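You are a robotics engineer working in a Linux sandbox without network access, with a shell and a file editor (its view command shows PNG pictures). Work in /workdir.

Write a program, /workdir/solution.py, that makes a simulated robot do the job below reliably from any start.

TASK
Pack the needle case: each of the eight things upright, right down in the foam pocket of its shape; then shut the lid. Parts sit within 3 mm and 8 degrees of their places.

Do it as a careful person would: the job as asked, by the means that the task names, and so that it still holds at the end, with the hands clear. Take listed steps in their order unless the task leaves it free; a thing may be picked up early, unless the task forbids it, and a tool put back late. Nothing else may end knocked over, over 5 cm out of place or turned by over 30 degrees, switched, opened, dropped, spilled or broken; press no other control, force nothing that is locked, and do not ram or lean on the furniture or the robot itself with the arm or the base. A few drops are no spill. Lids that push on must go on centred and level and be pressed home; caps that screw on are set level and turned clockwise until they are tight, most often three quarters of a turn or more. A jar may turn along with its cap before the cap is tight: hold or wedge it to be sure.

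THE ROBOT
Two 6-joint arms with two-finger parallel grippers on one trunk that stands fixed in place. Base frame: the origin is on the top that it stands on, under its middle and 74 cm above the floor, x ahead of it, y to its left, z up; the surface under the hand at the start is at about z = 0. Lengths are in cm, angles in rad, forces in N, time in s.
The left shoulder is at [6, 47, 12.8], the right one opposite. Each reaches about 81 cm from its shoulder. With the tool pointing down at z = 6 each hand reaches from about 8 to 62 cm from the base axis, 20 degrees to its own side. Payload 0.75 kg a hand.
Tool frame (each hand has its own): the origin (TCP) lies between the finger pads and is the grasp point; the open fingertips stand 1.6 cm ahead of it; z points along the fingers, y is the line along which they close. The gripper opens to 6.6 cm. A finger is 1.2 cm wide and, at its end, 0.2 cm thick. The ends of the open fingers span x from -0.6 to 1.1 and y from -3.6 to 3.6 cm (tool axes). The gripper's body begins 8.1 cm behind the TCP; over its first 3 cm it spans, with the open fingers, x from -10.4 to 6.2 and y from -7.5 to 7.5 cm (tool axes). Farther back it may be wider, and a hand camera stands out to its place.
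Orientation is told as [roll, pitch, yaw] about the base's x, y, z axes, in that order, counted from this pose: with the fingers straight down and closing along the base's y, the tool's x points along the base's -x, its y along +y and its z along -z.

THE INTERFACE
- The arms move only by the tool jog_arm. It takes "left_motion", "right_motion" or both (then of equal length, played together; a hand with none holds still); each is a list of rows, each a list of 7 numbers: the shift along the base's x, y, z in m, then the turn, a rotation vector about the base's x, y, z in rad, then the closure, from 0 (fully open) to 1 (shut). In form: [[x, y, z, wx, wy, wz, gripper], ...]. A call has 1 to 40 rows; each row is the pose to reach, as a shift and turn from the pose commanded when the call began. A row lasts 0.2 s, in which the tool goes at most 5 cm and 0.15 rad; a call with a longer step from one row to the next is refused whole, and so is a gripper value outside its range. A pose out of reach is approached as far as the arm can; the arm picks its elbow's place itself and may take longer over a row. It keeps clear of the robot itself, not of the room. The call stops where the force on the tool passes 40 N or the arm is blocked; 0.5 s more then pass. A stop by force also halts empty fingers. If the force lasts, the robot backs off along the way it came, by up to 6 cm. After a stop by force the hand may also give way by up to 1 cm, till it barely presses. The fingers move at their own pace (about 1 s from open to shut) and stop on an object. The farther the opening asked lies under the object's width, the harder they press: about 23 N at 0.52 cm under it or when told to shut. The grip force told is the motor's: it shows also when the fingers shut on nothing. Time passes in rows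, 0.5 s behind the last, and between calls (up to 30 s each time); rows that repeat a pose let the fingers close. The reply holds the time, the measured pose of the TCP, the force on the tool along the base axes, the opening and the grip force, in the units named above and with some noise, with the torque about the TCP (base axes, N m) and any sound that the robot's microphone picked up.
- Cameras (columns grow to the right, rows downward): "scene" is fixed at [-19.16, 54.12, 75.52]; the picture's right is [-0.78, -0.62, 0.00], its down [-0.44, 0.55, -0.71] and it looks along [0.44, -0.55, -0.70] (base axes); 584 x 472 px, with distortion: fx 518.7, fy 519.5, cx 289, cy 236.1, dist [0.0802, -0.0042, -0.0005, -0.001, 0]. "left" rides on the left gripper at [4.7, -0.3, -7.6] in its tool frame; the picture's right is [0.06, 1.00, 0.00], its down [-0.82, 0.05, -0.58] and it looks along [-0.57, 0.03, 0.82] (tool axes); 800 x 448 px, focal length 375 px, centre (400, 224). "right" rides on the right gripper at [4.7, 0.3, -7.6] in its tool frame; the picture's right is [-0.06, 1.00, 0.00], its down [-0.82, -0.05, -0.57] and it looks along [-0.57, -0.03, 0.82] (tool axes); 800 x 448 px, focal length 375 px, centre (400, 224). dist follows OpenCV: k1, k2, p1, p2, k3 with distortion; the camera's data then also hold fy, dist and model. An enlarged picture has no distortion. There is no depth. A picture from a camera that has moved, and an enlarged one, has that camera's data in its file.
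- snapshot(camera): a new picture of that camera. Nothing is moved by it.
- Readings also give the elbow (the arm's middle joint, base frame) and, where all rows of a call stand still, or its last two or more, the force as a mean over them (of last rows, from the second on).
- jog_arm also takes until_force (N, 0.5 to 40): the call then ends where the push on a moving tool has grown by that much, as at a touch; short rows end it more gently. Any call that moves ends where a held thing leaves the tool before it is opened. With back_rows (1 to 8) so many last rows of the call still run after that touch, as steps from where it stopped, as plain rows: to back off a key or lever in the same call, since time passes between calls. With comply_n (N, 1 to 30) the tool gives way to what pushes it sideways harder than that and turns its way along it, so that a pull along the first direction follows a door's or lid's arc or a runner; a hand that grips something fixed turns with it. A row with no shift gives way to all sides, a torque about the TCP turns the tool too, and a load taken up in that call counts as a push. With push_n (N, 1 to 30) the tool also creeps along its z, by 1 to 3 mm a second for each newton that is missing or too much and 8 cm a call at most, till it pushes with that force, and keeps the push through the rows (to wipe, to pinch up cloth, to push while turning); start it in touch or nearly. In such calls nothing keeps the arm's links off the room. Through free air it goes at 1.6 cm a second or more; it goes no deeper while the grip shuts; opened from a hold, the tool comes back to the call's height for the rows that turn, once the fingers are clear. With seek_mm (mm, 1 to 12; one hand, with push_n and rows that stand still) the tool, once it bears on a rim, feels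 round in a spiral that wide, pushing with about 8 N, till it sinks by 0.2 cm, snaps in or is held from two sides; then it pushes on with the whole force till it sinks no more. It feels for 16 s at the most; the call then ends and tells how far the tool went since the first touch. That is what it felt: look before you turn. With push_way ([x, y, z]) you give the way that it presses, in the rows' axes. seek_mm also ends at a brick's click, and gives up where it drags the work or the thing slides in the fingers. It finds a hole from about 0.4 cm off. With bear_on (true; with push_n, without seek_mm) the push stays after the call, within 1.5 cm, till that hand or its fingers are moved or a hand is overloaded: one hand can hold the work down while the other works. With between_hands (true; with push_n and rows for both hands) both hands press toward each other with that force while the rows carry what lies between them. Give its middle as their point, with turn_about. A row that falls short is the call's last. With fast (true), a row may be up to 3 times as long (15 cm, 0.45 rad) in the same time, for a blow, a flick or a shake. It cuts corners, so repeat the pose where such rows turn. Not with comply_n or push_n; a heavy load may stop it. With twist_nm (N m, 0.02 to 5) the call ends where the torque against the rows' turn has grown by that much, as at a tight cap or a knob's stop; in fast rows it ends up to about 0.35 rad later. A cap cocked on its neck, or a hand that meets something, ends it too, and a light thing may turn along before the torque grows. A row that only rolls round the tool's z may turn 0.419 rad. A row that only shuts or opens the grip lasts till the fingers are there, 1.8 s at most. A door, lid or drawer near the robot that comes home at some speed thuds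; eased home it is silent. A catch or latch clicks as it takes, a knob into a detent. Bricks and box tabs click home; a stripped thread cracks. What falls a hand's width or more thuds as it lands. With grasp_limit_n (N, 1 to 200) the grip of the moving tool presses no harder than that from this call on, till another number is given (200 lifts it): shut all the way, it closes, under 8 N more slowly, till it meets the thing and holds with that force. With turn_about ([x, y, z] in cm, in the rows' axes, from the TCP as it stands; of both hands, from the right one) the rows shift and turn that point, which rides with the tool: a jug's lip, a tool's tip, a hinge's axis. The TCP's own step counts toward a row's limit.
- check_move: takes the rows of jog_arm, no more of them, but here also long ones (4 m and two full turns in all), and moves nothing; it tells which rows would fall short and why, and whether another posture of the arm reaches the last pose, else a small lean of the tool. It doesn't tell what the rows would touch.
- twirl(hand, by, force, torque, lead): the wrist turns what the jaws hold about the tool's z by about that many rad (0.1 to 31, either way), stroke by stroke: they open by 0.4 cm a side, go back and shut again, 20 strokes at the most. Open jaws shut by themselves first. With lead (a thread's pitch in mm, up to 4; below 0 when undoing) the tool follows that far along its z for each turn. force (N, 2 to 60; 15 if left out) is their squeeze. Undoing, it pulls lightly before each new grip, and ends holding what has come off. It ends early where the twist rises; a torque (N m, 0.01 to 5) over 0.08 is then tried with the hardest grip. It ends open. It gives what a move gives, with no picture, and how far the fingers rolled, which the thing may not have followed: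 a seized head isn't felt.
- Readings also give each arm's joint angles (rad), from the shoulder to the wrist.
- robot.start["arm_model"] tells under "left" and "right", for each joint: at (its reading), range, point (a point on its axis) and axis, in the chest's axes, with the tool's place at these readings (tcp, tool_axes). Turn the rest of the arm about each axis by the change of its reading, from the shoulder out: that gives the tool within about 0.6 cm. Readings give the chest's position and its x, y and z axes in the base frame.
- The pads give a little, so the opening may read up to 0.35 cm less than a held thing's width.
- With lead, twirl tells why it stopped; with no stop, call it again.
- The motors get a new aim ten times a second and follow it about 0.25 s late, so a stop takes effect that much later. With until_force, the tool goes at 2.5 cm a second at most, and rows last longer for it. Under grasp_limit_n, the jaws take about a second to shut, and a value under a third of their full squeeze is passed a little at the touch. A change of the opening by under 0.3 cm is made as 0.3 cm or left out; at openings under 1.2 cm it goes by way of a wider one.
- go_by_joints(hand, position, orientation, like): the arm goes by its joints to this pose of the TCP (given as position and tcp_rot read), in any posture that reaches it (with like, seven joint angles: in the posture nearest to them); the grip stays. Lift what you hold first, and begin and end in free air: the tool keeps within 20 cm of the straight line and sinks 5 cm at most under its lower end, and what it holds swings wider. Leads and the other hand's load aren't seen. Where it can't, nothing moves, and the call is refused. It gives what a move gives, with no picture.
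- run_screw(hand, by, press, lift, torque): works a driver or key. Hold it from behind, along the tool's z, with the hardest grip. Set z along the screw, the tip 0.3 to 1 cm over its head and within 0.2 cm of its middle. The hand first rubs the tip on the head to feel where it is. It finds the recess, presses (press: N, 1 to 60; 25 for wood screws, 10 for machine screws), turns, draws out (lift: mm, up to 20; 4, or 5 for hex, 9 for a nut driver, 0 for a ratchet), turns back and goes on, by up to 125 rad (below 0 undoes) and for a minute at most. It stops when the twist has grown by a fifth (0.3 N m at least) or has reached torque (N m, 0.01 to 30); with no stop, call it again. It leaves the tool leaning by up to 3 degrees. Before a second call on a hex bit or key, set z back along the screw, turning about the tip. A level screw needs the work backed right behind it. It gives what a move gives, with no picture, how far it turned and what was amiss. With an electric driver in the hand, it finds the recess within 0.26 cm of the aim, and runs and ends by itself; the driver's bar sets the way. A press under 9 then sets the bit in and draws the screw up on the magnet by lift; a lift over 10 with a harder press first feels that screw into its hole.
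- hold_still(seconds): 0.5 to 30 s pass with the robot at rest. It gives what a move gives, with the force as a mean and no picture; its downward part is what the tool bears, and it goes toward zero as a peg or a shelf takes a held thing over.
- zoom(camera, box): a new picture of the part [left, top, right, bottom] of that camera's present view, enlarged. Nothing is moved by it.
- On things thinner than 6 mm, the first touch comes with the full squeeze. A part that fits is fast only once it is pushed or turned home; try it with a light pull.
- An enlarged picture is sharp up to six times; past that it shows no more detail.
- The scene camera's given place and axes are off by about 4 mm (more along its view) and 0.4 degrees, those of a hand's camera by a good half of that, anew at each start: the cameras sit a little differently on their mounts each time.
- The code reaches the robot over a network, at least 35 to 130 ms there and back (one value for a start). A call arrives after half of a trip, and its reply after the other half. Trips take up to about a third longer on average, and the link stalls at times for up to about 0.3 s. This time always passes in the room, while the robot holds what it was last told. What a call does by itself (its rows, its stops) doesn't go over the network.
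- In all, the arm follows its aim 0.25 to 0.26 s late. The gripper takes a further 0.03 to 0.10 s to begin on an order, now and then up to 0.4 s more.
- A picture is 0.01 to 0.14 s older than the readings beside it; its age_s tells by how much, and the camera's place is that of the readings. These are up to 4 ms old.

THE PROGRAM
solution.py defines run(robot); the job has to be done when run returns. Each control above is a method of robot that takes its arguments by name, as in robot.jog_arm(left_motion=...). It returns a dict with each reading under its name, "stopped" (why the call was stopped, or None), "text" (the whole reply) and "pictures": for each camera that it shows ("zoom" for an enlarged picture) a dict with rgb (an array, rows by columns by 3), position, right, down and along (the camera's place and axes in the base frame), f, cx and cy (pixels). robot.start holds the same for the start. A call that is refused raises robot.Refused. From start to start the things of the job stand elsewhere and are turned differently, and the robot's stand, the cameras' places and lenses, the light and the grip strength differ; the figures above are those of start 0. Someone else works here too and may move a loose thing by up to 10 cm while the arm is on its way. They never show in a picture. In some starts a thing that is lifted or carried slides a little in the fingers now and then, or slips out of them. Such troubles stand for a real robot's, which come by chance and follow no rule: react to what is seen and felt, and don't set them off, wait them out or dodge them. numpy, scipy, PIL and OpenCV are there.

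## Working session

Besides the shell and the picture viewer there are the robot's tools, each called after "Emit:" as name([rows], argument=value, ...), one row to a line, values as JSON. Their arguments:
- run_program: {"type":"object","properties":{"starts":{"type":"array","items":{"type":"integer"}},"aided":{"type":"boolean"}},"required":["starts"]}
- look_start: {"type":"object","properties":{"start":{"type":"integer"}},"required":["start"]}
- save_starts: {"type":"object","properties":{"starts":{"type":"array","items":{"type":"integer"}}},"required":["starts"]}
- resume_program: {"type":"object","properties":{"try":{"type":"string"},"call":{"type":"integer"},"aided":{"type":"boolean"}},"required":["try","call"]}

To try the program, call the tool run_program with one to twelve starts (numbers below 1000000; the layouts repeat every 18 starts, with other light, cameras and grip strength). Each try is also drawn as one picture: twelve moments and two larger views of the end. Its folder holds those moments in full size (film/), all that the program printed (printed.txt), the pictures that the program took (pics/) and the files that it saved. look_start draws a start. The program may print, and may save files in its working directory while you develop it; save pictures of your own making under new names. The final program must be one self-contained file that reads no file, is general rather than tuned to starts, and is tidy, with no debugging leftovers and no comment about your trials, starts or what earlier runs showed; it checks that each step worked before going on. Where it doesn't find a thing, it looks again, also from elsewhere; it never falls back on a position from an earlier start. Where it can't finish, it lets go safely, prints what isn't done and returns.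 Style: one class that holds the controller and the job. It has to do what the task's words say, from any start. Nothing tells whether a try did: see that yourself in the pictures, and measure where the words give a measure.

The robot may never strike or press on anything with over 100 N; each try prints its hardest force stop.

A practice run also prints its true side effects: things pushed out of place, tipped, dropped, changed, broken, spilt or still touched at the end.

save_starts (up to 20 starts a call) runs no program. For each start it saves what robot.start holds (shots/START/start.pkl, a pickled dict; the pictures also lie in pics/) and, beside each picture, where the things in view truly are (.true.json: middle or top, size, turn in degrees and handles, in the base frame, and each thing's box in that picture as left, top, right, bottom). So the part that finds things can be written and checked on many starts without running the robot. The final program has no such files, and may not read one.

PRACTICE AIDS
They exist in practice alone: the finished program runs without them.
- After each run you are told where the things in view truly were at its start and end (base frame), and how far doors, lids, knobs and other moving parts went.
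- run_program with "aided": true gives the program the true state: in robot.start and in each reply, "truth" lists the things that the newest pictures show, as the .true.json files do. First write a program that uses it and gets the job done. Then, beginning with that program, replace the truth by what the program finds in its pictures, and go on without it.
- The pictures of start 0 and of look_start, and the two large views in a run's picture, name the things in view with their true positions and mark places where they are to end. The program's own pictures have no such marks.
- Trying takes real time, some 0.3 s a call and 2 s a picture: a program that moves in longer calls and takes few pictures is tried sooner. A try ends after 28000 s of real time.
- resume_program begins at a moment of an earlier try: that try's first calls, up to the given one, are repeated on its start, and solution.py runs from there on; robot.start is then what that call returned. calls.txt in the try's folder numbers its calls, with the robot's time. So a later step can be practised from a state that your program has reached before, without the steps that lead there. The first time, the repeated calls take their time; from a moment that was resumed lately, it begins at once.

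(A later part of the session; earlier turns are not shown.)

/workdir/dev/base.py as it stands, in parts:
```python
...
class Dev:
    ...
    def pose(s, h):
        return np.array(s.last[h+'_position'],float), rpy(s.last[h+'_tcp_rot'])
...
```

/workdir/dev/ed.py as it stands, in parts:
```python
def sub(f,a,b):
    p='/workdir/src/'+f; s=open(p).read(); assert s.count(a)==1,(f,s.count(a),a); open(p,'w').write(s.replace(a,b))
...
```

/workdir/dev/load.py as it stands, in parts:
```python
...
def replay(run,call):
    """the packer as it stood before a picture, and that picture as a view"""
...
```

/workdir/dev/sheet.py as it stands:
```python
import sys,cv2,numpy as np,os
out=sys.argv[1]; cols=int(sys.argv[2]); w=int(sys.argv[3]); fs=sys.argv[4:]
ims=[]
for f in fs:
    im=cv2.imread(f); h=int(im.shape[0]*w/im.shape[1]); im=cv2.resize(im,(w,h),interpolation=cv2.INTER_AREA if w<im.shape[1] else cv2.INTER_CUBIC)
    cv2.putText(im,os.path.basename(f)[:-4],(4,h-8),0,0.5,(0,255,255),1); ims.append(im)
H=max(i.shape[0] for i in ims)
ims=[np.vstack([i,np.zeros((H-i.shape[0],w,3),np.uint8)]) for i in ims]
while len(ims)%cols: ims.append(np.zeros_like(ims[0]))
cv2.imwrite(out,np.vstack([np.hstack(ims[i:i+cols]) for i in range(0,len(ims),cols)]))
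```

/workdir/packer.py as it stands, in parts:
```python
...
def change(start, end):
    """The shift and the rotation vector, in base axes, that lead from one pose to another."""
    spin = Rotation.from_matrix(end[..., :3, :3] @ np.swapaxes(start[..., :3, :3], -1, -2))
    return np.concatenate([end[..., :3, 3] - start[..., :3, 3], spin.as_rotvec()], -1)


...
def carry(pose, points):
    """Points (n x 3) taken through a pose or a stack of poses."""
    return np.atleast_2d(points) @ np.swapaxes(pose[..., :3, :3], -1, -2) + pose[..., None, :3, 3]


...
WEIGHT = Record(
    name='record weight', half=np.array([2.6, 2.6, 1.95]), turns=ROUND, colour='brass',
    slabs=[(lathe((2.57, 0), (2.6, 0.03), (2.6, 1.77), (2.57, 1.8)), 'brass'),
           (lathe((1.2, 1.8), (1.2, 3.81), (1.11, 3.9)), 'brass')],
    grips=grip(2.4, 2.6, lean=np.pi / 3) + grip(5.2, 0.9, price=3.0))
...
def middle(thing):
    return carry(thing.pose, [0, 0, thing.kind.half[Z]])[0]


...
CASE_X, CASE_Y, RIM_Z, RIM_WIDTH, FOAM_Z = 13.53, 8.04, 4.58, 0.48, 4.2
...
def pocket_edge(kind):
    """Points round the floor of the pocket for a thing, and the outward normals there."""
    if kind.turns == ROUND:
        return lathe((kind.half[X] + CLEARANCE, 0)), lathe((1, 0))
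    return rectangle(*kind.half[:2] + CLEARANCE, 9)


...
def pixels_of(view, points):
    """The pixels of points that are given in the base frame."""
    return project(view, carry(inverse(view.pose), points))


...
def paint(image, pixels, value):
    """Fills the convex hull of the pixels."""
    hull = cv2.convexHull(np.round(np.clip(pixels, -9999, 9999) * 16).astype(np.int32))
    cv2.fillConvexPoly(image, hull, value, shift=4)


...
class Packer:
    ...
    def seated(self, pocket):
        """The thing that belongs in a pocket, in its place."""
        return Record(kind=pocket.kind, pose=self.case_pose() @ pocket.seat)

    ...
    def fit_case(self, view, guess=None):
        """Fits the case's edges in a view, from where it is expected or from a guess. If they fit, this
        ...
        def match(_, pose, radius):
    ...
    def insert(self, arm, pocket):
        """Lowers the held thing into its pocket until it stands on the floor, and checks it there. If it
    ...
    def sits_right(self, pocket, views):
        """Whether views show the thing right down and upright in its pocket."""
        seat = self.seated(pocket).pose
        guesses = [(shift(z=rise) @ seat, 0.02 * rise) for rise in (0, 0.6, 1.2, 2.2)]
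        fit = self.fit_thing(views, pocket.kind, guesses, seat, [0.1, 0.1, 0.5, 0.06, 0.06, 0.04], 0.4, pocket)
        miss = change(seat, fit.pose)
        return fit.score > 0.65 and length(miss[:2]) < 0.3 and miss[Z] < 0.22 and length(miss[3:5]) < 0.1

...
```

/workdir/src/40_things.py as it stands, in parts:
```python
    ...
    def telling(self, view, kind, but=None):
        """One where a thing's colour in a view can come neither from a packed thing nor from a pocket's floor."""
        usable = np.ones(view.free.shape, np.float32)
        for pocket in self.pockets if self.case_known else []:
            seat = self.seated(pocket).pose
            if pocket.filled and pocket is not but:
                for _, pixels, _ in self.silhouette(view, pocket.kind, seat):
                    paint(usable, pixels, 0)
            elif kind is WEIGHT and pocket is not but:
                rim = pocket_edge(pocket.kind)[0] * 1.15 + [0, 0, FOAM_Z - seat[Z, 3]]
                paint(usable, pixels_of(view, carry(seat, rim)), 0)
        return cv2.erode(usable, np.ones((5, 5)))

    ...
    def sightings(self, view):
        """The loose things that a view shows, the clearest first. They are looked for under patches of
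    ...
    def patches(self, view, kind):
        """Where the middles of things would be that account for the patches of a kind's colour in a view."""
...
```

```bash
cd /workdir && cat src/70_lid.py src/90_run.py; cat dev/wrap.py dev/whole.py dev/drop.py dev/load.py dev/build.sh
```

```text
    # ------------------------------------------------------------------------------------------ the lid

    def swing_lid(self):
        """Pushes the lid over with shut fingers that follow its outside."""
        count, angles = 3000, np.linspace(LID_OPEN + 0.25, 0.15, 25)
        x, inset, yaw = self.random.uniform([-11, 1.0, 0], [11, 2.5, 2 * np.pi], (count, 3)).T[..., None]
        leans = self.random.normal(size=(2, count, 1, 6)) * self.random.uniform(0, 0.6, (count, 1, 1)) * [0, 0, 0, 1, 1, 0]
        share = np.linspace(0, 1, len(angles))[:, None]
        strokes = nudge(leans[0] * (1 - share) + 0.6 * leans[1] * share) @ turn(Z, yaw) @ DOWN
        strokes[..., :3, 3] = (self.lid_pose(angles) @ shift(x, inset - LID_LENGTH, LID_DEPTH + 0.2))[..., :3, 3]
        strokes = strokes @ inverse(PINCH)
        facing = -(strokes[..., :3, Z] * self.lid_pose(angles)[:, :3, Z]).sum(-1)
        basic = 4 * np.maximum(0.55 - facing.min(1), 0) + (0.15 * np.abs(x) + np.abs(inset - 2))[:, 0]
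        options = []
        for arm in ARMS:
            joints = solve_joints(arm, strokes)
            good = (reserve(joints).min(1) > 0.05) & (np.abs(np.diff(joints, axis=1)).max((1, 2)) < 0.12)
            good = np.flatnonzero(good)[:400]
            gaps, boxes = np.zeros((len(good), len(angles))), self.room_boxes() + self.case_boxes() + self.thing_boxes()
            prices = (basic[good] + self.strain(arm, strokes[good], gaps, boxes).mean(1)
                      + self.strain(arm, strokes[good, 0], gaps[:, 0], self.obstacles()))
            options += [(price, arm, index) for price, index in zip(prices, good) if np.isfinite(price)]
        if not options:
            raise self.Trouble('no hand can reach behind the lid')
        _, arm, index = min(options)
        self.set_gap(arm, 0)
        self.travel(arm, strokes[index, 0])
        self.drive(arm, solve_joints(arm, strokes[index, 1:]), free=False)
        self.lid_angle = 0.0
        self.retreat(arm, HOVER @ self.tool(arm))

    def press_lid(self):
        """Presses on the front of the lid, ever harder, until its catch takes."""
        count = 1500
        x, azimuth, lean, yaw = self.random.uniform([-5, 0, 0, 0], [5, 2 * np.pi, 0.7, 2 * np.pi], (count, 4)).T
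        poses = (self.lid_pose(0.0) @ shift(x, 1.6 - LID_LENGTH, LID_DEPTH) @ turn(Z, azimuth) @ turn(Y, lean)
                 @ turn(Z, yaw) @ DOWN @ inverse(PINCH))
        prices = {arm: self.strain(arm, shift(z=2.5) @ poses, np.zeros(count), self.obstacles()) + 8 * lean ** 2
                  + 0.3 * np.abs(x) + np.where(reserve(solve_joints(arm, shift(z=-6) @ poses)) > 0, 0, np.inf) for arm in ARMS}
        arm = min(ARMS, key=lambda arm: prices[arm].min())
        if np.isinf(prices[arm].min()):
            raise self.Trouble('no hand can reach the front of the lid')
        pose = poses[prices[arm].argmin()]
        self.set_gap(arm, 0)
        self.travel(arm, shift(z=2.5) @ pose)
        self.settle(arm, shift(z=1.5) @ pose, 0.2)
        for depth in np.arange(0.4, 6.5, 0.6):
            self.drive(arm, solve_joints(arm, shift(z=np.array([0.6, 0.3, 0]) - depth) @ pose), free=False)
            height = change(pose @ PINCH, self.tool(arm) @ PINCH)[Z]
            self.shut = 'click' in self.reading['text'] or (depth > 2.5 and abs(height) < 0.25)
            if self.shut or height < -0.6:
                break
        self.drive(arm, solve_joints(arm, shift(z=np.linspace(-depth, 2.5, 12)) @ pose), free=False)
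        if height < -0.6:
            self.lid_angle = LID_OPEN
        if not self.shut:
            raise self.Trouble('the catch of the lid does not take')

    def shut_lid(self):
        """Checks once more that every thing sits right, swings the lid down and presses it home."""
        if self.lid_angle:
            for pocket in self.pockets:
                self.check(pocket, self.look_at(self.seated(pocket)))
            self.swing_lid()
        self.press_lid()

    # ------------------------------------------------------------------------------------------ the job

    def survey(self):
        """Finds the walls, the case and the things, and calibrates both arms."""
        self.find_walls(self.view_of('scene', self.robot.start['pictures']['scene']))
        for arm in ARMS:
            self.rise(arm)
        for arm in ARMS:
            self.park(arm)
        self.locate_case(self.look('scene'), anew=True)
        for arm in ARMS:
            self.calibrate(arm, 6)
            self.park(arm)
        view = self.look('scene')
        self.locate_case(view)
        self.find_walls(view)
        self.observe(view)
        self.surveyed = True
        self.search()

    def advance(self):
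        """Does the next step of the job."""
        for arm in ARMS:
            self.free_hand(arm)
        if not self.surveyed:
            return self.survey()
        for arm in ARMS if self.case_doubted else ():
            self.calibrate(arm, 2)
        if all(pocket.filled for pocket in self.pockets):
            return self.shut_lid()
        if self.lost_near is not None or not self.loose:
            self.search(self.lost_near)
            self.lost_near = None
        doubtful = [thing for thing in self.loose if not thing.sure]
        if doubtful:
            return self.examine(doubtful[0])
        move = self.next_move()
        try:
            self.take(move.arm, move.thing, move.grip)
            self.watch_case(self.look('scene'))
            if move.direct:
                self.insert(move.arm, move.pocket)
            else:
                self.set_down(move.arm, move.goal)
        except self.Trouble:
            move.pocket.failures += 1
            self.upset.add(move.thing.kind.name)
            self.lost_near = self.tool(move.arm)[:3, 3]
            raise

    def attempt(self, step, *arguments):
        """Does a step, and counts a setback if it fails."""
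        try:
            step(*arguments)
        except self.Trouble as trouble:
            self.setbacks += 1
            print(f'Setback: {trouble}.')

    def work(self):
        """Works until the lid is shut or there have been too many setbacks, and then clears the hands."""
        for _ in range(80):
            if self.shut or self.setbacks > 25:
                break
            self.attempt(self.advance)
        for arm in ARMS:
            self.attempt(self.free_hand, arm)
            if self.holding(arm):
                self.attempt(self.lay_down, arm)
            self.attempt(self.park, arm)
        undone = [f'the {pocket.kind.name} is not packed' for pocket in self.pockets if not pocket.filled]
        undone += [] if self.shut else ['the lid is not shut']
        print(f"Not done: {'; '.join(undone)}." if undone else 'The case is packed and shut.')


def run(robot):
    Packer(robot).work()
import sys, time, pickle, traceback, builtins; sys.path.insert(0,'/workdir')
from packer import *
import packer
np.set_printoptions(precision=2,suppress=True,linewidth=200)
NAME={k.name:k for k in KINDS}
LOG=open('log.txt','w')
def log(*a): print(*a,file=LOG,flush=True)
packer.print=log
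def short(k): return k.name.split()[-1]
class Spy:
    """counts calls and keeps the newest truth"""
    def __init__(s,r): s.r=r; s.start=r.start; s.n=0; s.truth=r.start.get('truth'); s.Refused=r.Refused; s.case=[t for t in s.truth or [] if t['name']=='needle case']
    def __getattr__(s,name):
        def f(**kw):
            s.n+=1; o=getattr(s.r,name)(**kw)
            if o.get('truth') is not None:
                s.truth=o['truth']; c=[t for t in s.truth if t['name']=='needle case']
                if c and s.case and (c[0]['centre'],c[0]['yaw'])!=(s.case[0]['centre'],s.case[0]['yaw']): log(f'[{s.n}] TRUECASE moved',s.case[0]['centre'],s.case[0]['yaw'],c[0]['centre'],c[0]['yaw'])
                s.case=c or s.case
                for t in s.truth:
                    if 'now' in t and abs(t['now']-s.__dict__.get('lid',110))>.15: log(f'[{s.n}] LID',t['now']); s.lid=t['now']
            if o.get('stopped'): log(f'[{s.n}] STOPPED',o['stopped'][:90])
            t=[l for l in o['text'].split('\n') if 'every row' not in l and any(w in l for w in ('reach','sound','hear','click','thud'))]
            if t: log(f'[{s.n}] TEXT',t)
            return o
        return f
class Dev(Packer):
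    pics=True; verbose=False
    def __init__(s,robot):
        super().__init__(Spy(robot)); s.k=0; s.lastfit=None
    def p(s,*a): log(f'[{s.robot.n}]',*a)
    def true_of(s,kind,near):
        c=[t for t in (s.robot.truth or []) if t['name']==kind.name]
        return min(c,key=lambda t:length(np.array(t['centre'])-near)) if c else None
    def look(s,camera):
        v=super().look(camera); v.n=s.robot.n; s.lastview=v; return v
    def look_closer(s,view,thing,*a):
        v=super().look_closer(view,thing,*a); v.n=s.robot.n; s.lastview=v; return v
    def save(s,view,tag,fits=(),case=False):
        if not s.pics: return
        im=np.clip(view.image[:,:,::-1]*1.2,0,255).astype(np.uint8).copy()
        for f in fits:
            for P,uv,c in s.silhouette(view,f.kind,f.pose): cv2.polylines(im,[cv2.convexHull(np.clip(uv*16,-99999,99999).astype(np.int32))],True,(255,255,0),1,shift=4)
        if case and s.case_known:
            C=s.case_pose(); P,_,y=case_edges(carry(inverse(C),view.pose[:3,3])[0],[k for k in s.pockets if not k.filled]); P=carry(C,P); ok=s.shows(view,P,s.lid_boxes(s.lid_angle))
            for u in pixels_of(view,P[ok]): cv2.circle(im,(int(round(u[0])),int(round(u[1]))),1,(255,0,255),-1)
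        cv2.imwrite(f'd{getattr(view,"n",0):04d}_{tag}.jpg',im,[cv2.IMWRITE_JPEG_QUALITY,80])
    def fit_case(s,view,guess=None):
        b=s.case_pose(); v0=view.pose.copy(); ok=super().fit_case(view,guess); n=packer.converge.last[2:]
        if n[1]>40 and (s.verbose or (not ok and n[1]>90) or length(change(b,s.case_pose())[:2])>.3): s.p('case',view.camera,ok,int(n[0]),n[1],'cam',change(v0,view.pose)*[1,1,1,57,57,57],'case',change(b,s.case_pose())[[0,1,5]]*[1,1,57])
        if (not ok and n[1]>80): s.save(view,'case',case=True)
        return ok
    def tell(s,t):
        m=middle(t); tr=s.true_of(t.kind,m); tilt=np.degrees(np.arccos(np.clip(t.pose[2,2],-1,1)))
        return '%s(%.1f,%.1f %.2f/%.1f%s%s%s%s)'%(short(t.kind),m[0],m[1],t.score,t.seen,'' if t.sure else '?','' if tilt<10 else ' UP%s'%t.pose[:3,2].round(1),' err%.1f'%length(m-tr['centre']) if tr else '',' WRONG%d'%tr['tilt'] if tr and abs(tr['tilt']-tilt)>10 else '')
    def observe(s,view,*a):
        th=super().observe(view,*a)
        s.p('obs',view.camera,*map(s.tell,th)); s.save(view,'obs',th); return th
    def look_at(s,*a):
        v=super().look_at(*a); s.seenfrom=getattr(s,'seenfrom',[])[-2:]+[v]; return v
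    def examine(s,thing):
        n=len(s.loose)
        try: super().examine(thing)
        finally:
            ok=len(s.loose)==n
            s.p('EXAMINE',s.tell(s.loose[-1]) if ok else 'lost',*['%.3f-%.2f'%(f.merit,s.sinking(f)) for f in s.fits[-5:]])
            for v in s.seenfrom: s.save(v,'exam',s.loose[-1:] if ok else [s.lastfit])
            if s.pics: pickle.dump(dict(views=[{k:(x.astype(np.float16) if k=='image' else x) for k,x in vars(v).items() if k not in('hsv','masks')} for v in s.seenfrom],thing=(thing.kind.name,thing.pose),bias=s.bias,filled=[k.filled for k in s.pockets],truth=s.true_of(thing.kind,middle(thing))),open(f'exam{s.robot.n}.pkl','wb'))
    def fit_thing(s,*a,**k):
        f=super().fit_thing(*a,**k); s.prevfit=s.lastfit; s.lastfit=f; s.fits=getattr(s,'fits',[])[-5:]+[f]; return f
    def measure_held(s,arm):
        h=s.hands[arm].held; b=h.pose.copy()
        try: return super().measure_held(arm)
        finally:
            if s.holding(arm) and not sys.exc_info()[0]:
                v=s.lastview; f=Record(kind=h.kind,pose=v.pose@inverse(v.mount)@h.pose); m=middle(f); tr=s.true_of(h.kind,m); A,B=s.prevfit,s.lastfit; Hh=shift(z=h.kind.half[2])
                s.p('held',short(h.kind),'SLIP' if h.anchor is h.pose else '','%.2f/%d/%.2f %.2f/%d/%.2f'%(A.score,A.fitting,A.share,B.score,B.fitting,B.share),'d',change(b@Hh,h.pose@Hh)[[0,1,2,4]]*[1,1,1,57],*(['err',s.rel(m)-s.trel(tr['centre']),'tilt %.1f vs'%np.degrees(np.arccos(min(1,f.pose[2,2]))),tr['tilt']] if tr else []))
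                s.save(v,'held',[f],True)
    def rel(s,m): return carry(inverse(s.case_pose()),m)[0]
    def trel(s,m): return carry(inverse(truecase(s.robot.case)),m)[0]
    def press(s,arm,pose,height):
        n=s.robot.n; ok=super().press(arm,pose,height); s.p('press %.1f'%height,ok,s.robot.n-n,change(pose@PINCH,s.tool(arm)@PINCH)[:3]); return ok
    def sits_right(s,pocket,views):
        ok=super().sits_right(pocket,views)
        f=s.lastfit; seat=s.seated(pocket); tr=s.true_of(pocket.kind,middle(seat))
        s.p('CHECK',short(pocket.kind),ok,'%.2f'%f.score,change(seat.pose,f.pose)[:5]*[1,1,1,57,57],*(['true',s.trel(tr['centre'])-s.rel(middle(seat)),tr['tilt']] if tr else []))
        s.save(views[-1],'check',[f],True); return ok
    def settle(s,arm,pose,*a,**k):
        n=s.robot.n; m=super().settle(arm,pose,*a,**k)
        if s.verbose or length(m[:2])>.2: s.p('settle',s.robot.n-n,m)
        return m
    def glide(s,arm,pose,pace=0.7,free=True):
        super().glide(arm,pose,pace,free)
        if not free and (s.verbose or length(change(pose@PINCH,s.tool(arm)@PINCH)[:2])>.35): s.p('contact glide',change(pose@PINCH,s.tool(arm)@PINCH)*[1,1,1,57,57,57],s.reading[arm+'_ft_force'])
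    def next_move(s):
        m=super().next_move(); pk=m.pocket
        if m: s.p('=== MOVE',short(pk.kind),m.arm,'%.1f'%m.price,'direct' if m.direct else 'RELAY %s %s'%(m.goal.pose[:3,3],m.goal.pose[:3,2]),'w',m.grip.width,'lean %.0f'%np.degrees(np.arccos(-m.grip.pose[2,2])))
        return m
    def advance(s):
        try: super().advance()
        except s.Trouble:
            s.p('at',' < '.join(f.name for f in traceback.extract_tb(sys.exc_info()[2])[::-1] if 'wrap' not in f.filename)); raise
    def dump(s,tag,**extra):
        flat=lambda t:t and dict(vars(t),kind=t.kind.name)
        pickle.dump(dict(reading={k:v for k,v in s.reading.items() if k!='pictures'},bias=s.bias,doubt=s.doubt,walls=s.walls,loose=[flat(t) for t in s.loose],filled=[k.filled for k in s.pockets],lid=s.lid_angle,hands={a:dict(vars(h),held=flat(h.held)) for a,h in s.hands.items()},**extra),open(f'{tag}{s.robot.n}.pkl','wb'))
    def route(s,arm,goal):
        try: way=super().route(arm,goal)
        except s.Trouble: s.dump('route',arm=arm,goal=goal); raise
        s.dump('way',arm=arm,way=way); return way
    def swing_lid(s): s.p('=== LID'); super().swing_lid()
_cv=packer.converge
def _conv(*a,**k): _conv.last=_cv(*a,**k); return _conv.last
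packer.converge=_conv
def truecase(T):
    c=[t for t in T if t['name']=='needle case'][0]; return shift(*c['centre'][:2])@turn(Z,np.radians(c['yaw']))@shift(0,1.4)
import sys; sys.path.insert(0,'/workdir/dev')
from wrap import *
def run(robot):
    d=Dev(robot)
    try: d.work()
    except Exception: traceback.print_exc(file=LOG); print(traceback.format_exc()[-400:])
    d.p('END',[int(k.filled) for k in d.pockets],d.shut,'setbacks',d.setbacks,'cpu %.0f'%time.process_time())
    print('END',sum(k.filled for k in d.pockets),d.shut,'setbacks',d.setbacks)
    pickle.dump({k:v for k,v in d.__dict__.items() if k in('bias','doubt','walls','white')},open('state.pkl','wb'))
import sys; sys.path.insert(0,'/workdir/dev')
from wrap import *
class Drop(Dev):
    """practice only: lets things fall on purpose, to try the recovery"""
    share=0.6; kinds=('tilt','tilt','carry','case')
    def __init__(s,robot):
        super().__init__(robot); s.rng=np.random.default_rng(int(abs(robot.start['pictures']['scene']['f'])*100)); s.done={}; s.how=None
    def fall(s,arm):
        k=s.hands[arm].held.kind; s.p('DROP',short(k),s.how,s.tool(arm)[:3,3]); s.how=None
        s.set_gap(arm,OPEN); s.robot.hold_still(seconds=1); s.set_gap(arm,0); raise s.Trouble('dropped')
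    def take(s,arm,thing,grip):
        super().take(arm,thing,grip); n=s.done[thing.kind.name]=s.done.get(thing.kind.name,0)+1
        s.how=s.rng.choice(s.kinds) if n==1 and s.rng.random()<s.share else None
        if s.how=='tilt':
            for _ in range(30):
                T=shift(z=.8)@s.tool(arm)@PINCH@turn(s.rng.integers(2),s.rng.choice([-1,1])*s.rng.uniform(.7,1.1))@inverse(PINCH); J=solve_joints(arm,T)
                if reserve(J)>.05 and s.clearances(arm,J,OPEN,s.obstacles()).min()>.5:
                    s.travel(arm,T); break
            s.fall(arm)
    def travel(s,arm,pose):
        if s.how=='carry' and s.hands[arm].held:
            way=np.vstack([s.joints(arm),s.route(arm,solve_joints(arm,pose))]); u=s.rng.uniform(.3,.9)*(len(way)-1); i=int(u)
            s.park('left' if arm=='right' else 'right')
            for j in list(way[1:i+1])+[way[i]+(way[i+1]-way[i])*(u-i)]: s.swing(arm,j)
            s.fall(arm)
        super().travel(arm,pose)
    def measure_held(s,arm):
        if s.how=='case':
            s.glide(arm,shift(*s.rng.normal(size=2)*.7)@s.tool(arm)); s.fall(arm)
        return super().measure_held(arm)
def run(robot):
    d=Drop(robot)
    try: d.work()
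    except Exception: traceback.print_exc(file=LOG); print(traceback.format_exc()[-400:])
    d.p('END',[int(k.filled) for k in d.pockets],d.shut,'setbacks',d.setbacks,'cpu %.0f'%time.process_time())
    print('END',sum(k.filled for k in d.pockets),d.shut,'setbacks',d.setbacks)
    pickle.dump({k:v for k,v in d.__dict__.items() if k in('bias','doubt','walls','white')},open('state.pkl','wb'))
from t1 import *
NAME={k.name:k for k in KINDS}
def load(f,start):
    D=pickle.load(open(f,'rb')); p=mk(start%18); un=lambda t:t and Record(**dict(t,kind=NAME[t['kind']]))
    p.reading=D['reading']; p.bias,p.doubt,p.walls,p.lid_angle,p.case_known=D['bias'],D['doubt'],D['walls'],D['lid'],True
    p.loose=[un(t) for t in D['loose']]
    for k,f in zip(p.pockets,D['filled']): k.filled=f
    for a,h in D['hands'].items(): p.hands[a]=Record(**dict(h,held=un(h['held'])))
    return p,D
import glob,os
from hsv import pic
def replay(run,call):
    """the packer as it stood before a picture, and that picture as a view"""
    start=int(run.split('start')[1]); run='/workdir/runs/'+run
    f=max((f for f in glob.glob(run+'/way*.pkl') if int(f.split('way')[1][:-4])<call),key=lambda f:int(f.split('way')[1][:-4]))
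    p,D=load(f,start); p.white=pickle.load(open(run+'/state.pkl','rb'))['white']
    F=pic(run,call); J=json.load(open(F[:-4]+'.json')); P=dict(J,rgb=cv2.imread(F)[:,:,::-1].copy()); arm=D['arm']
    P={k:(np.array(v) if type(v)==list else v) for k,v in P.items()}
    q=solve_joints(arm,p.camera_of(P)@inverse(p.hands[arm].mount)); p.read_joints=lambda a,o=p.read_joints:q if a==arm else o(a)
    return p,D,p.view_of(arm,P)
#!/bin/bash
cd /workdir; cat src/*.py > packer.py; python3 -c "import packer"
```

```bash
cd /workdir && cut -c1-200 runs/018_start12/log.txt | grep -v CHECK | head -60; ls runs/018_start12 | head -80 | tr '\n' ' '; cat dev/t1.py dev/hsv.py | head -60
```

```text
[5] case scene True 470 538 cam [ 0.   -0.   -0.36  0.12  0.34  0.  ] case [-0.89  0.86  1.05]
[8] case left True 455 475 cam [ 0.24  0.36  0.61  0.67 -3.17  1.64] case [0.38 0.02 0.01]
[11] case left True 525 526 cam [-0.53 -0.19  0.12  0.42  0.62 -0.14] case [-0.37  0.31  0.17]
[42] obs scene drive(27.6,26.7 0.96/1.0 err0.4) weight(20.6,-29.4 0.93/1.0 err0.2) bottle(52.2,10.7 0.89/1.0 err0.5) centre(33.9,-26.2 0.89/1.0 err0.4) box(35.0,-32.6 0.87/1.0 err0.3) brush(15.3,-16.1
[42] === MOVE drive left 3.3 direct w 1.6 lean 5
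[46] obs left drive(27.8,26.8 0.93/1.0 err0.4)
[57] DROP drive case [33.68 -0.3  10.53]
[60] at fall < measure_held < bring < insert < advance
Setback: dropped.
[64] obs left drive(33.9,-0.1 0.95/1.0? err0.4) centre(44.2,4.3 0.90/1.0 err0.4) centre(33.9,-26.3 0.90/1.0 err0.3) brush(15.3,-16.1 0.90/1.0 err0.2)
[77] EXAMINE drive(33.9,-0.1 0.90/1.0 err0.3) 1.000-0.00 0.976-0.00 0.975-0.00 0.958-0.00 0.960-0.00
[77] === MOVE drive left 3.2 direct w 1.6 lean 10
[83] obs left drive(33.9,-0.1 0.93/1.0 err0.3) centre(34.1,-26.4 0.91/1.0 err0.2) box(35.1,-32.7 0.83/1.0 err0.2)
[94] held drive  0.86/101/0.83 0.86/105/0.87 d [ 0.    0.03  0.03 -0.06] err [-0.   -0.17 -0.1 ] tilt 1.0 vs 1
[101] press 1.8 True 1 [ 0.05 -0.12  1.71]
[102] press 0.0 True 1 [ 0.13 -0.13 -0.05]
[106] === MOVE box right 2.9 direct w 3.2 lean 5
[111] obs right box(35.1,-32.7 0.91/1.0 err0.3)
[119] DROP box tilt [ 33.94 -32.84   8.74]
[122] at fall < take < advance
Setback: dropped.
[131] obs right weight(20.7,-29.6 0.94/1.0 err0.1) box(35.3,-30.9 0.88/1.0? err0.2) brush(15.4,-16.2 0.87/1.0 err0.1) centre(34.0,-26.4 0.86/1.0 err0.2)
[144] EXAMINE box(35.3,-30.8 0.91/1.0 err0.2) 1.040-0.00 1.017-0.00 1.017-0.00 1.002-0.00 1.002-0.00
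[144] === MOVE box right 3.9 direct w 3.2 lean 10
[147] obs right weight(20.6,-29.6 0.95/0.7 err0.1) box(35.3,-30.9 0.91/1.0 err0.2)
[159] held box  0.79/202/0.87 0.79/203/0.87 d [-0.06 -0.02 -0.01 -0.01] err [-0.03 -0.03  0.07] tilt 0.6 vs 1
[165] press 1.0 True 2 [ 0.01 -0.07  0.87]
[166] press 0.0 True 1 [-0.01 -0.02  0.04]
[170] === MOVE bottle left 1.5 direct w 1.6 lean 10
[175] obs left bottle(52.4,10.7 0.91/1.0 err0.4)
[184] settle 2 [-0.06 -0.22 -0.13]
[191] DROP bottle case [33.85  5.28 12.19]
[194] at fall < measure_held < bring < insert < advance
Setback: dropped.
[199] obs left weight(20.6,-29.6 0.93/0.9 err0.1) centre(44.2,4.2 0.90/1.0 err0.3) brush(15.3,-16.3 0.85/1.0 err0.1) bottle(34.2,6.3 0.78/1.0? UP[-0.9 -0.5  0. ] err1.5)
[216] EXAMINE bottle(35.5,7.2 0.91/1.0 UP[0.9 0.5 0. ] err0.4) 1.036-0.00 1.010-0.00 1.012-0.00 0.998-0.00 0.998-0.00
[216] === MOVE bottle left 12.6 direct w 1.6 lean 50
[222] obs left bottle(35.5,7.1 0.90/1.0 UP[ 0.9  0.5 -0. ] err0.3)
[235] held bottle  0.84/216/0.76 0.84/215/0.76 d [-0.01  0.04  0.01 -0.11] err [ 0.07 -0.05 -0.  ] tilt 0.1 vs 0
[242] press 2.4 True 1 [ 0.02 -0.07  2.41]
[243] press 0.0 True 1 [0.02 0.01 0.04]
[248] === MOVE box left 5.8 direct w 3.2 lean 30
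[254] obs left box(17.6,23.5 0.92/1.0 err0.3)
[267] held box  0.72/194/0.93 0.73/194/0.93 d [-0.03 -0.02  0.01  0.06] err [ 0.02 -0.   -0.08] tilt 0.1 vs 0
[275] press 1.0 True 2 [ 0.06 -0.04  0.83]
[276] press 0.0 True 1 [ 0.09  0.01 -0.02]
[280] === MOVE centre right 3.9 direct w 3.8 lean 10
[285] obs right centre(34.1,-26.3 0.92/1.0 err0.3)
[294] DROP centre case [30.62  6.33 10.66]
[297] at fall < measure_held < bring < insert < advance
Setback: dropped.
[301] obs right centre(31.1,4.7 0.76/0.5? err0.3)
[315] EXAMINE centre(31.0,4.6 0.86/0.9 err0.3) 0.991-0.00 0.967-0.00 0.966-0.00 0.910-0.58 0.899-0.55
[315] === MOVE centre left 4.4 direct w 3.8 lean 0
[319] obs left centre(31.0,4.6 0.88/1.0 err0.3)
[328] held centre  0.81/135/0.85 0.81/135/0.85 d [-0.05  0.01 -0.02 -0.02] err [-0.09 -0.06 -0.04] tilt 0.1 vs 1
[334] press 0.4 True 1 [ 0.   -0.06  0.61]
[336] press 0.0 True 2 [0.12 0.06 0.15]
[341] === MOVE centre left 5.2 direct w 3.8 lean 5
[345] obs left centre(44.3,4.2 0.90/1.0 err0.3)
calls.txt d0042_obs.jpg d0046_obs.jpg d0064_obs.jpg d0070_exam.jpg d0074_exam.jpg d0077_exam.jpg d0083_obs.jpg d0094_held.jpg d0106_check.jpg d0111_obs.jpg d0131_obs.jpg d0137_exam.jpg d0140_exam.jpg d0144_exam.jpg d0147_obs.jpg d0159_held.jpg d0170_check.jpg d0175_obs.jpg d0199_obs.jpg d0205_exam.jpg d0211_exam.jpg d0216_exam.jpg d0222_obs.jpg d0235_held.jpg d0247_check.jpg d0254_obs.jpg d0267_held.jpg d0280_check.jpg d0285_obs.jpg d0301_obs.jpg d0308_exam.jpg d0311_exam.jpg d0315_exam.jpg d0319_obs.jpg d0328_held.jpg d0340_check.jpg d0345_obs.jpg d0359_held.jpg d0372_check.jpg d0379_obs.jpg d0391_held.jpg d0403_check.jpg d0406_obs.jpg d0424_obs.jpg d0431_obs.jpg d0434_obs.jpg d0436_obs.jpg d0440_obs.jpg d0445_obs.jpg d0449_obs.jpg d0452_obs.jpg d0455_obs.jpg d0458_obs.jpg d0462_obs.jpg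 d0466_obs.jpg d0469_obs.jpg d0471_obs.jpg d0474_obs.jpg d0480_obs.jpg d0485_obs.jpg d0488_obs.jpg d0491_obs.jpg d0493_obs.jpg d0498_obs.jpg d0503_obs.jpg d0508_obs.jpg d0511_obs.jpg d0516_obs.jpg d0521_obs.jpg d0525_obs.jpg d0529_obs.jpg d0532_obs.jpg d0535_obs.jpg d0540_obs.jpg d0543_obs.jpg d0546_obs.jpg d0548_obs.jpg d0550_obs.jpg d0553_obs.jpg import sys; sys.path.insert(0,'/workdir')
from packer import *
import pickle,json,time
np.set_printoptions(precision=2,suppress=True,linewidth=200)
def truth(i): return json.load(open(f'/workdir/shots/{i}/pics/000_scene.true.json'))['things']
def casepose(T):
    c=[t for t in T if t['name']=='needle case'][0]; return shift(*c['centre'][:2])@turn(Z,np.radians(c['yaw']))@shift(0,1.4)
def mk(i): return Packer(Record(start=pickle.load(open(f'/workdir/shots/{i}/start.pkl','rb'))))
if __name__=='__main__':
  for i in range(18):
    p=mk(i); T=truth(i); t0=time.time()
    v=p.view_of('scene',p.robot.start['pictures']['scene']); p.find_walls(v)
    ok=p.locate_case(v,anew=True); C=casepose(T)
    s='%d walls %.1f %.1f case %s %s %s'%(i,-p.walls[0].into[0,3]-500,-p.walls[1].into[1,3]+500,ok,'',change(C,p.case_pose())[[0,1,5]] if ok else '')
    if not ok: p.case_known=True; p.bias[CASE]=C[0,3],C[1,3],np.arctan2(C[1,0],C[0,0])
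    t1=time.time(); p.observe(v)
    for th in p.loose:
        m=middle(th); c=[t for t in T if t['name']==th.kind.name]; e=min([length(m[:2]-t['centre'][:2]) for t in c]+[99])
        s+=' %s:%.1f/%.2f%s'%(th.kind.name.split()[-1][:3],e,th.score,'' if th.pose[2,2]>.9 else '!LYING')
    print(s,'%.1f %.1f'%(t1-t0,time.time()-t1))
import cv2,numpy as np,pickle,sys,glob,os
def pic(run,call):
    """picture file of a call number: pictures are numbered by calls + pictures"""
    L=[l.split() for l in open(run+'/calls.txt')]; shots=[int(l[0]) for l in L if l[3] in('snapshot','zoom')]
    F=sorted(glob.glob(run+'/pics/*.png'))[3:]; return F[shots.index(call)]
if __name__=='__main__':
    run='/workdir/runs/009_start0'; S=pickle.load(open(run+'/state.pkl','rb'))
    for c,b in ((265,(345,10,362,150)),(276,(290,30,335,150)),(374,(350,10,368,90)),(439,(365,203,430,208)),(276,(380,50,470,150)),(192,(280,120,500,330)),(439,(330,250,345,270))):
        f=pic(run,c); im=cv2.imread(f)[:,:,::-1]/S['white']['left' if c==192 else 'right']
        h=cv2.cvtColor(cv2.GaussianBlur(im.astype(np.float32),(0,0),1),cv2.COLOR_RGB2HSV)[b[1]:b[3],b[0]:b[2]].reshape(-1,3); h[:,0]=(h[:,0]+180)%360-180
        print(c,os.path.basename(f),np.percentile(h.astype(float),[5,50,95],axis=0).T.round(2).tolist())
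```

```bash
cd /workdir && cut -c1-200 runs/018_start12/log.txt | sed -n '/^\[40[0-9]\]/,$p' | head -24; python3 dev/sheet.py v/a.jpg 3 520 runs/018_start12/d0424_obs.jpg runs/018_start12/d0431_obs.jpg runs/018_start12/d0434_obs.jpg runs/018_start12/d0436_obs.jpg runs/018_start12/d0440_obs.jpg runs/018_start12/d0445_obs.jpg
```

```text
[403] CHECK brush True 0.82 [ 0.01  0.03  0.01 -1.12  0.35] true [0.06 0.13 0.  ] 0
[403] === MOVE weight right 2.0 direct w 2.4 lean 0
[406] obs right weight(20.8,-29.5 0.95/1.0 err0.2)
[416] DROP weight case [15.51  4.66 10.26]
[419] at fall < measure_held < bring < insert < advance
Setback: dropped.
[424] obs right
[431] obs left
[434] obs scene
[436] obs left
[440] obs right
[445] obs left
[449] obs left
[452] obs scene
[455] obs left
[458] obs left
[462] obs left
[466] obs left
[469] obs scene
[471] obs right
[474] obs left
[480] obs left
[480] at next_move < advance
Setback: no thing can be taken to its pocket.
```

View /workdir/v/a.jpg

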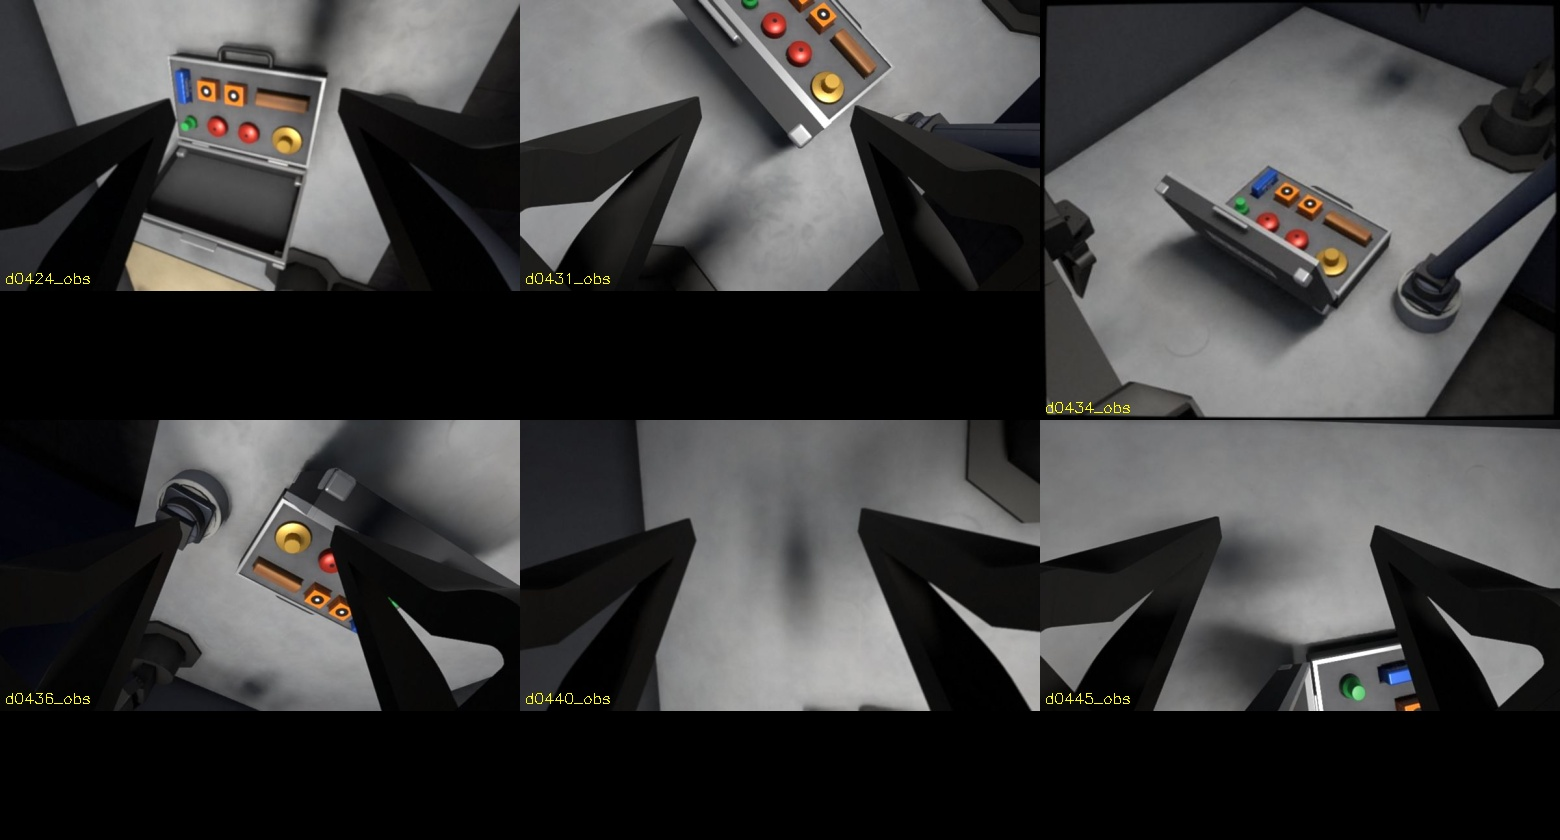

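```bash
cd /workdir && cat > /tmp/e.py <<'EOF'
import sys; sys.path.insert(0,'dev'); from ed import *
sub('src/40_things.py',"""                rim = pocket_edge(pocket.kind)[0] * 1.15 + [0, 0, FOAM_Z - seat[Z, 3]]
                paint(usable, pixels_of(view, carry(seat, rim)), 0)
""","""                floor, outward = pocket_edge(pocket.kind)
                paint(usable, pixels_of(view, carry(seat, floor + 0.3 * outward)), 0)
""")
EOF
python3 /tmp/e.py; bash dev/build.sh; cd dev; cat > /tmp/t.py <<'EOF'
import sys; sys.path.insert(0,'/workdir/dev')
from load import *
for c in (424,431,436):
    p,D,v=replay('018_start12',c); p.upset={'record weight'}; print(p.fit_case(v),[k.filled for k in p.pockets])
    print(c,p.patches(v,WEIGHT),[(t.kind.name,middle(t),t.score,t.seen,t.pose[:3,2]) for t in p.sightings(v)])
# empty pockets: leaks
import re
for run,calls in (('018_start12',(64,199,222,301,319)),):
  for c in calls:
    p,D,v=replay(run,c); p.upset={'record weight'}; ok=p.fit_case(v); p.loose=[]
    print(c,ok,p.patches(v,WEIGHT),[(t.kind.name,middle(t),round(t.score,2),round(t.seen,2)) for t in p.sightings(v) if t.kind is WEIGHT])
    pk=p.pockets[0]; o=p.fit_thing; 
    def ft(*a,**k):
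        f=o(*a,**k); print('   sits',round(f.score,2),round(f.share,2),change(p.seated(pk).pose,f.pose)); return f
    p.fit_thing=ft; print('  ',p.sits_right(pk,[v]))
EOF
python3 /tmp/t.py; cd ..; grep -h CHECK runs/01[5-8]_*/log.txt | python3 -c "
import sys,re,numpy as np
R={}
for l in sys.stdin:
    m=re.match(r'\[\d+\] CHECK (\w+) (\w+) ([\d.]+) \[([^\]]*)\]',l)
    if m[2]=='True': R.setdefault(m[1],[]).append([float(m[3])]+[float(x) for x in m[4].split()])
for k,v in R.items():
    v=np.array(v); print(k,len(v),'score',np.percentile(v[:,0],[0,5,50]).round(2),'z',np.percentile(v[:,3],[0,5,50,95,100]).round(2))
"
```

```text
True [False, True, True, True, True, True, True, True]
424 [] []
False [False, True, True, True, True, True, True, True]
431 [] []
True [False, True, True, True, True, True, True, True]
436 [] []
64 True [] []
   sits 0.0 0.0 [-0. -0.  0.  0.  0.  0.]
   False
199 True [] []
   sits 0.0 0.0 [0. 0. 0. 0. 0. 0.]
   False
222 True [] []
   sits 0.0 0.0 [ 0. -0.  0.  0.  0.  0.]
   False
301 True [] []
   sits 0.92 0.92 [-0.01 -0.03 -0.31 -0.01 -0.01 -0.  ]
   True
319 True [] []
   sits 0.83 0.44 [ 0.01 -0.01 -0.3   0.    0.   -0.  ]
   True
brush 31 score [0.68 0.8  0.93] z [-0.17 -0.11  0.01  0.14  0.22]
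box 65 score [0.67 0.76 0.9 ] z [-0.06 -0.03  0.05  0.13  0.15]
centre 65 score [0.69 0.89 0.92] z [-0.13 -0.1  -0.03  0.05  0.07]
weight 32 score [0.67 0.85 0.95] z [-0.11 -0.1  -0.04  0.03  0.05]
bottle 33 score [0.77 0.83 0.92] z [-0.11 -0.09 -0.04  0.11  0.16]
drive 33 score [0.83 0.84 0.93] z [-0.17 -0.11 -0.03  0.09  0.11]Traceback (most recent call last):
  File "/tmp/e.py", line 2, in <module>
    sub('src/40_things.py',"""                rim = pocket_edge(pocket.kind)[0] * 1.15 + [0, 0, FOAM_Z - seat[Z, 3]]
    ~~~^^^^^^^^^^^^^^^^^^^^^^^^^^^^^^^^^^^^^^^^^^^^^^^^^^^^^^^^^^^^^^^^^^^^^^^^^^^^^^^^^^^^^^^^^^^^^^^^^^^^^^^^^^^^^
                    paint(usable, pixels_of(view, carry(seat, rim)), 0)
                    ^^^^^^^^^^^^^^^^^^^^^^^^^^^^^^^^^^^^^^^^^^^^^^^^^^^
    ""","""                floor, outward = pocket_edge(pocket.kind)
    ^^^^^^^^^^^^^^^^^^^^^^^^^^^^^^^^^^^^^^^^^^^^^^^^^^^^^^^^^^^^^^^^
                    paint(usable, pixels_of(view, carry(seat, floor + 0.3 * outward)), 0)
                    ^^^^^^^^^^^^^^^^^^^^^^^^^^^^^^^^^^^^^^^^^^^^^^^^^^^^^^^^^^^^^^^^^^^^^
    """)
    ^^^^
  File "/workdir/dev/ed.py", line 2, in sub
    p='/workdir/src/'+f; s=open(p).read(); assert s.count(a)==1,(f,s.count(a),a); open(p,'w').write(s.replace(a,b))
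                           ~~~~^^^
FileNotFoundError: [Errno 2] No such file or directory: '/workdir/src/src/40_things.py'
```

```bash
cd /workdir && cat dev/ed.py; cat > /tmp/e.py <<'EOF'
import sys; sys.path.insert(0,'dev'); from ed import *
sub('40_things.py',"""            elif kind is WEIGHT and pocket is not but:
                rim = pocket_edge(pocket.kind)[0] * 1.15 + [0, 0, FOAM_Z - seat[Z, 3]]
                paint(usable, pixels_of(view, carry(seat, rim)), 0)
""","""            elif kind is WEIGHT:
                floor, outward = pocket_edge(pocket.kind)
                paint(usable, pixels_of(view, carry(seat, floor + 0.1 * outward)), 0)
""")
EOF
python3 /tmp/e.py; bash dev/build.sh; python3 /tmp/t.py; python3 dev/sheet.py v/a.jpg 3 520 runs/018_start12/d0301_obs.jpg runs/018_start12/d0319_obs.jpg $(for r in runs/017_start{9,12,14,15}; do n=$(grep 'CHECK weight' $r/log.txt | head -1 | sed 's/\[\([0-9]*\)\].*/\1/'); printf "$r/d%04d_check.jpg " $n; done)
```

```text
def sub(f,a,b):
    p='/workdir/src/'+f; s=open(p).read(); assert s.count(a)==1,(f,s.count(a),a); open(p,'w').write(s.replace(a,b))
def cut(f,a,b,new):
    """replaces from the start of a up to (not including) b"""
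    p='/workdir/src/'+f; s=open(p).read(); assert s.count(a)==1,(f,s.count(a),a); i=s.index(a); j=s.index(b,i+1) if b else len(s); open(p,'w').write(s[:i]+new+s[j:])
True [False, True, True, True, True, True, True, True]
424 [] []
False [False, True, True, True, True, True, True, True]
431 [array([15.29,  4.27,  6.15])] []
True [False, True, True, True, True, True, True, True]
436 [array([15.64,  4.53,  6.15])] []
64 True [] []
   sits 0.0 0.0 [-0. -0.  0.  0.  0.  0.]
   False
199 True [] []
   sits 0.0 0.0 [0. 0. 0. 0. 0. 0.]
   False
222 True [] []
   sits 0.0 0.0 [ 0. -0.  0.  0.  0.  0.]
   False
301 True [] []
   sits 0.04 0.88 [-0.01 -0.02 -0.33 -0.01 -0.02 -0.  ]
   False
319 True [array([20.08, -1.49,  6.15]), array([16.5 ,  4.81,  6.15]), array([10.43, -3.05,  1.95]), array([16.38, -0.69,  6.15])] []
   sits 0.52 0.44 [ 0.01 -0.01 -0.3   0.    0.   -0.  ]
   False
```

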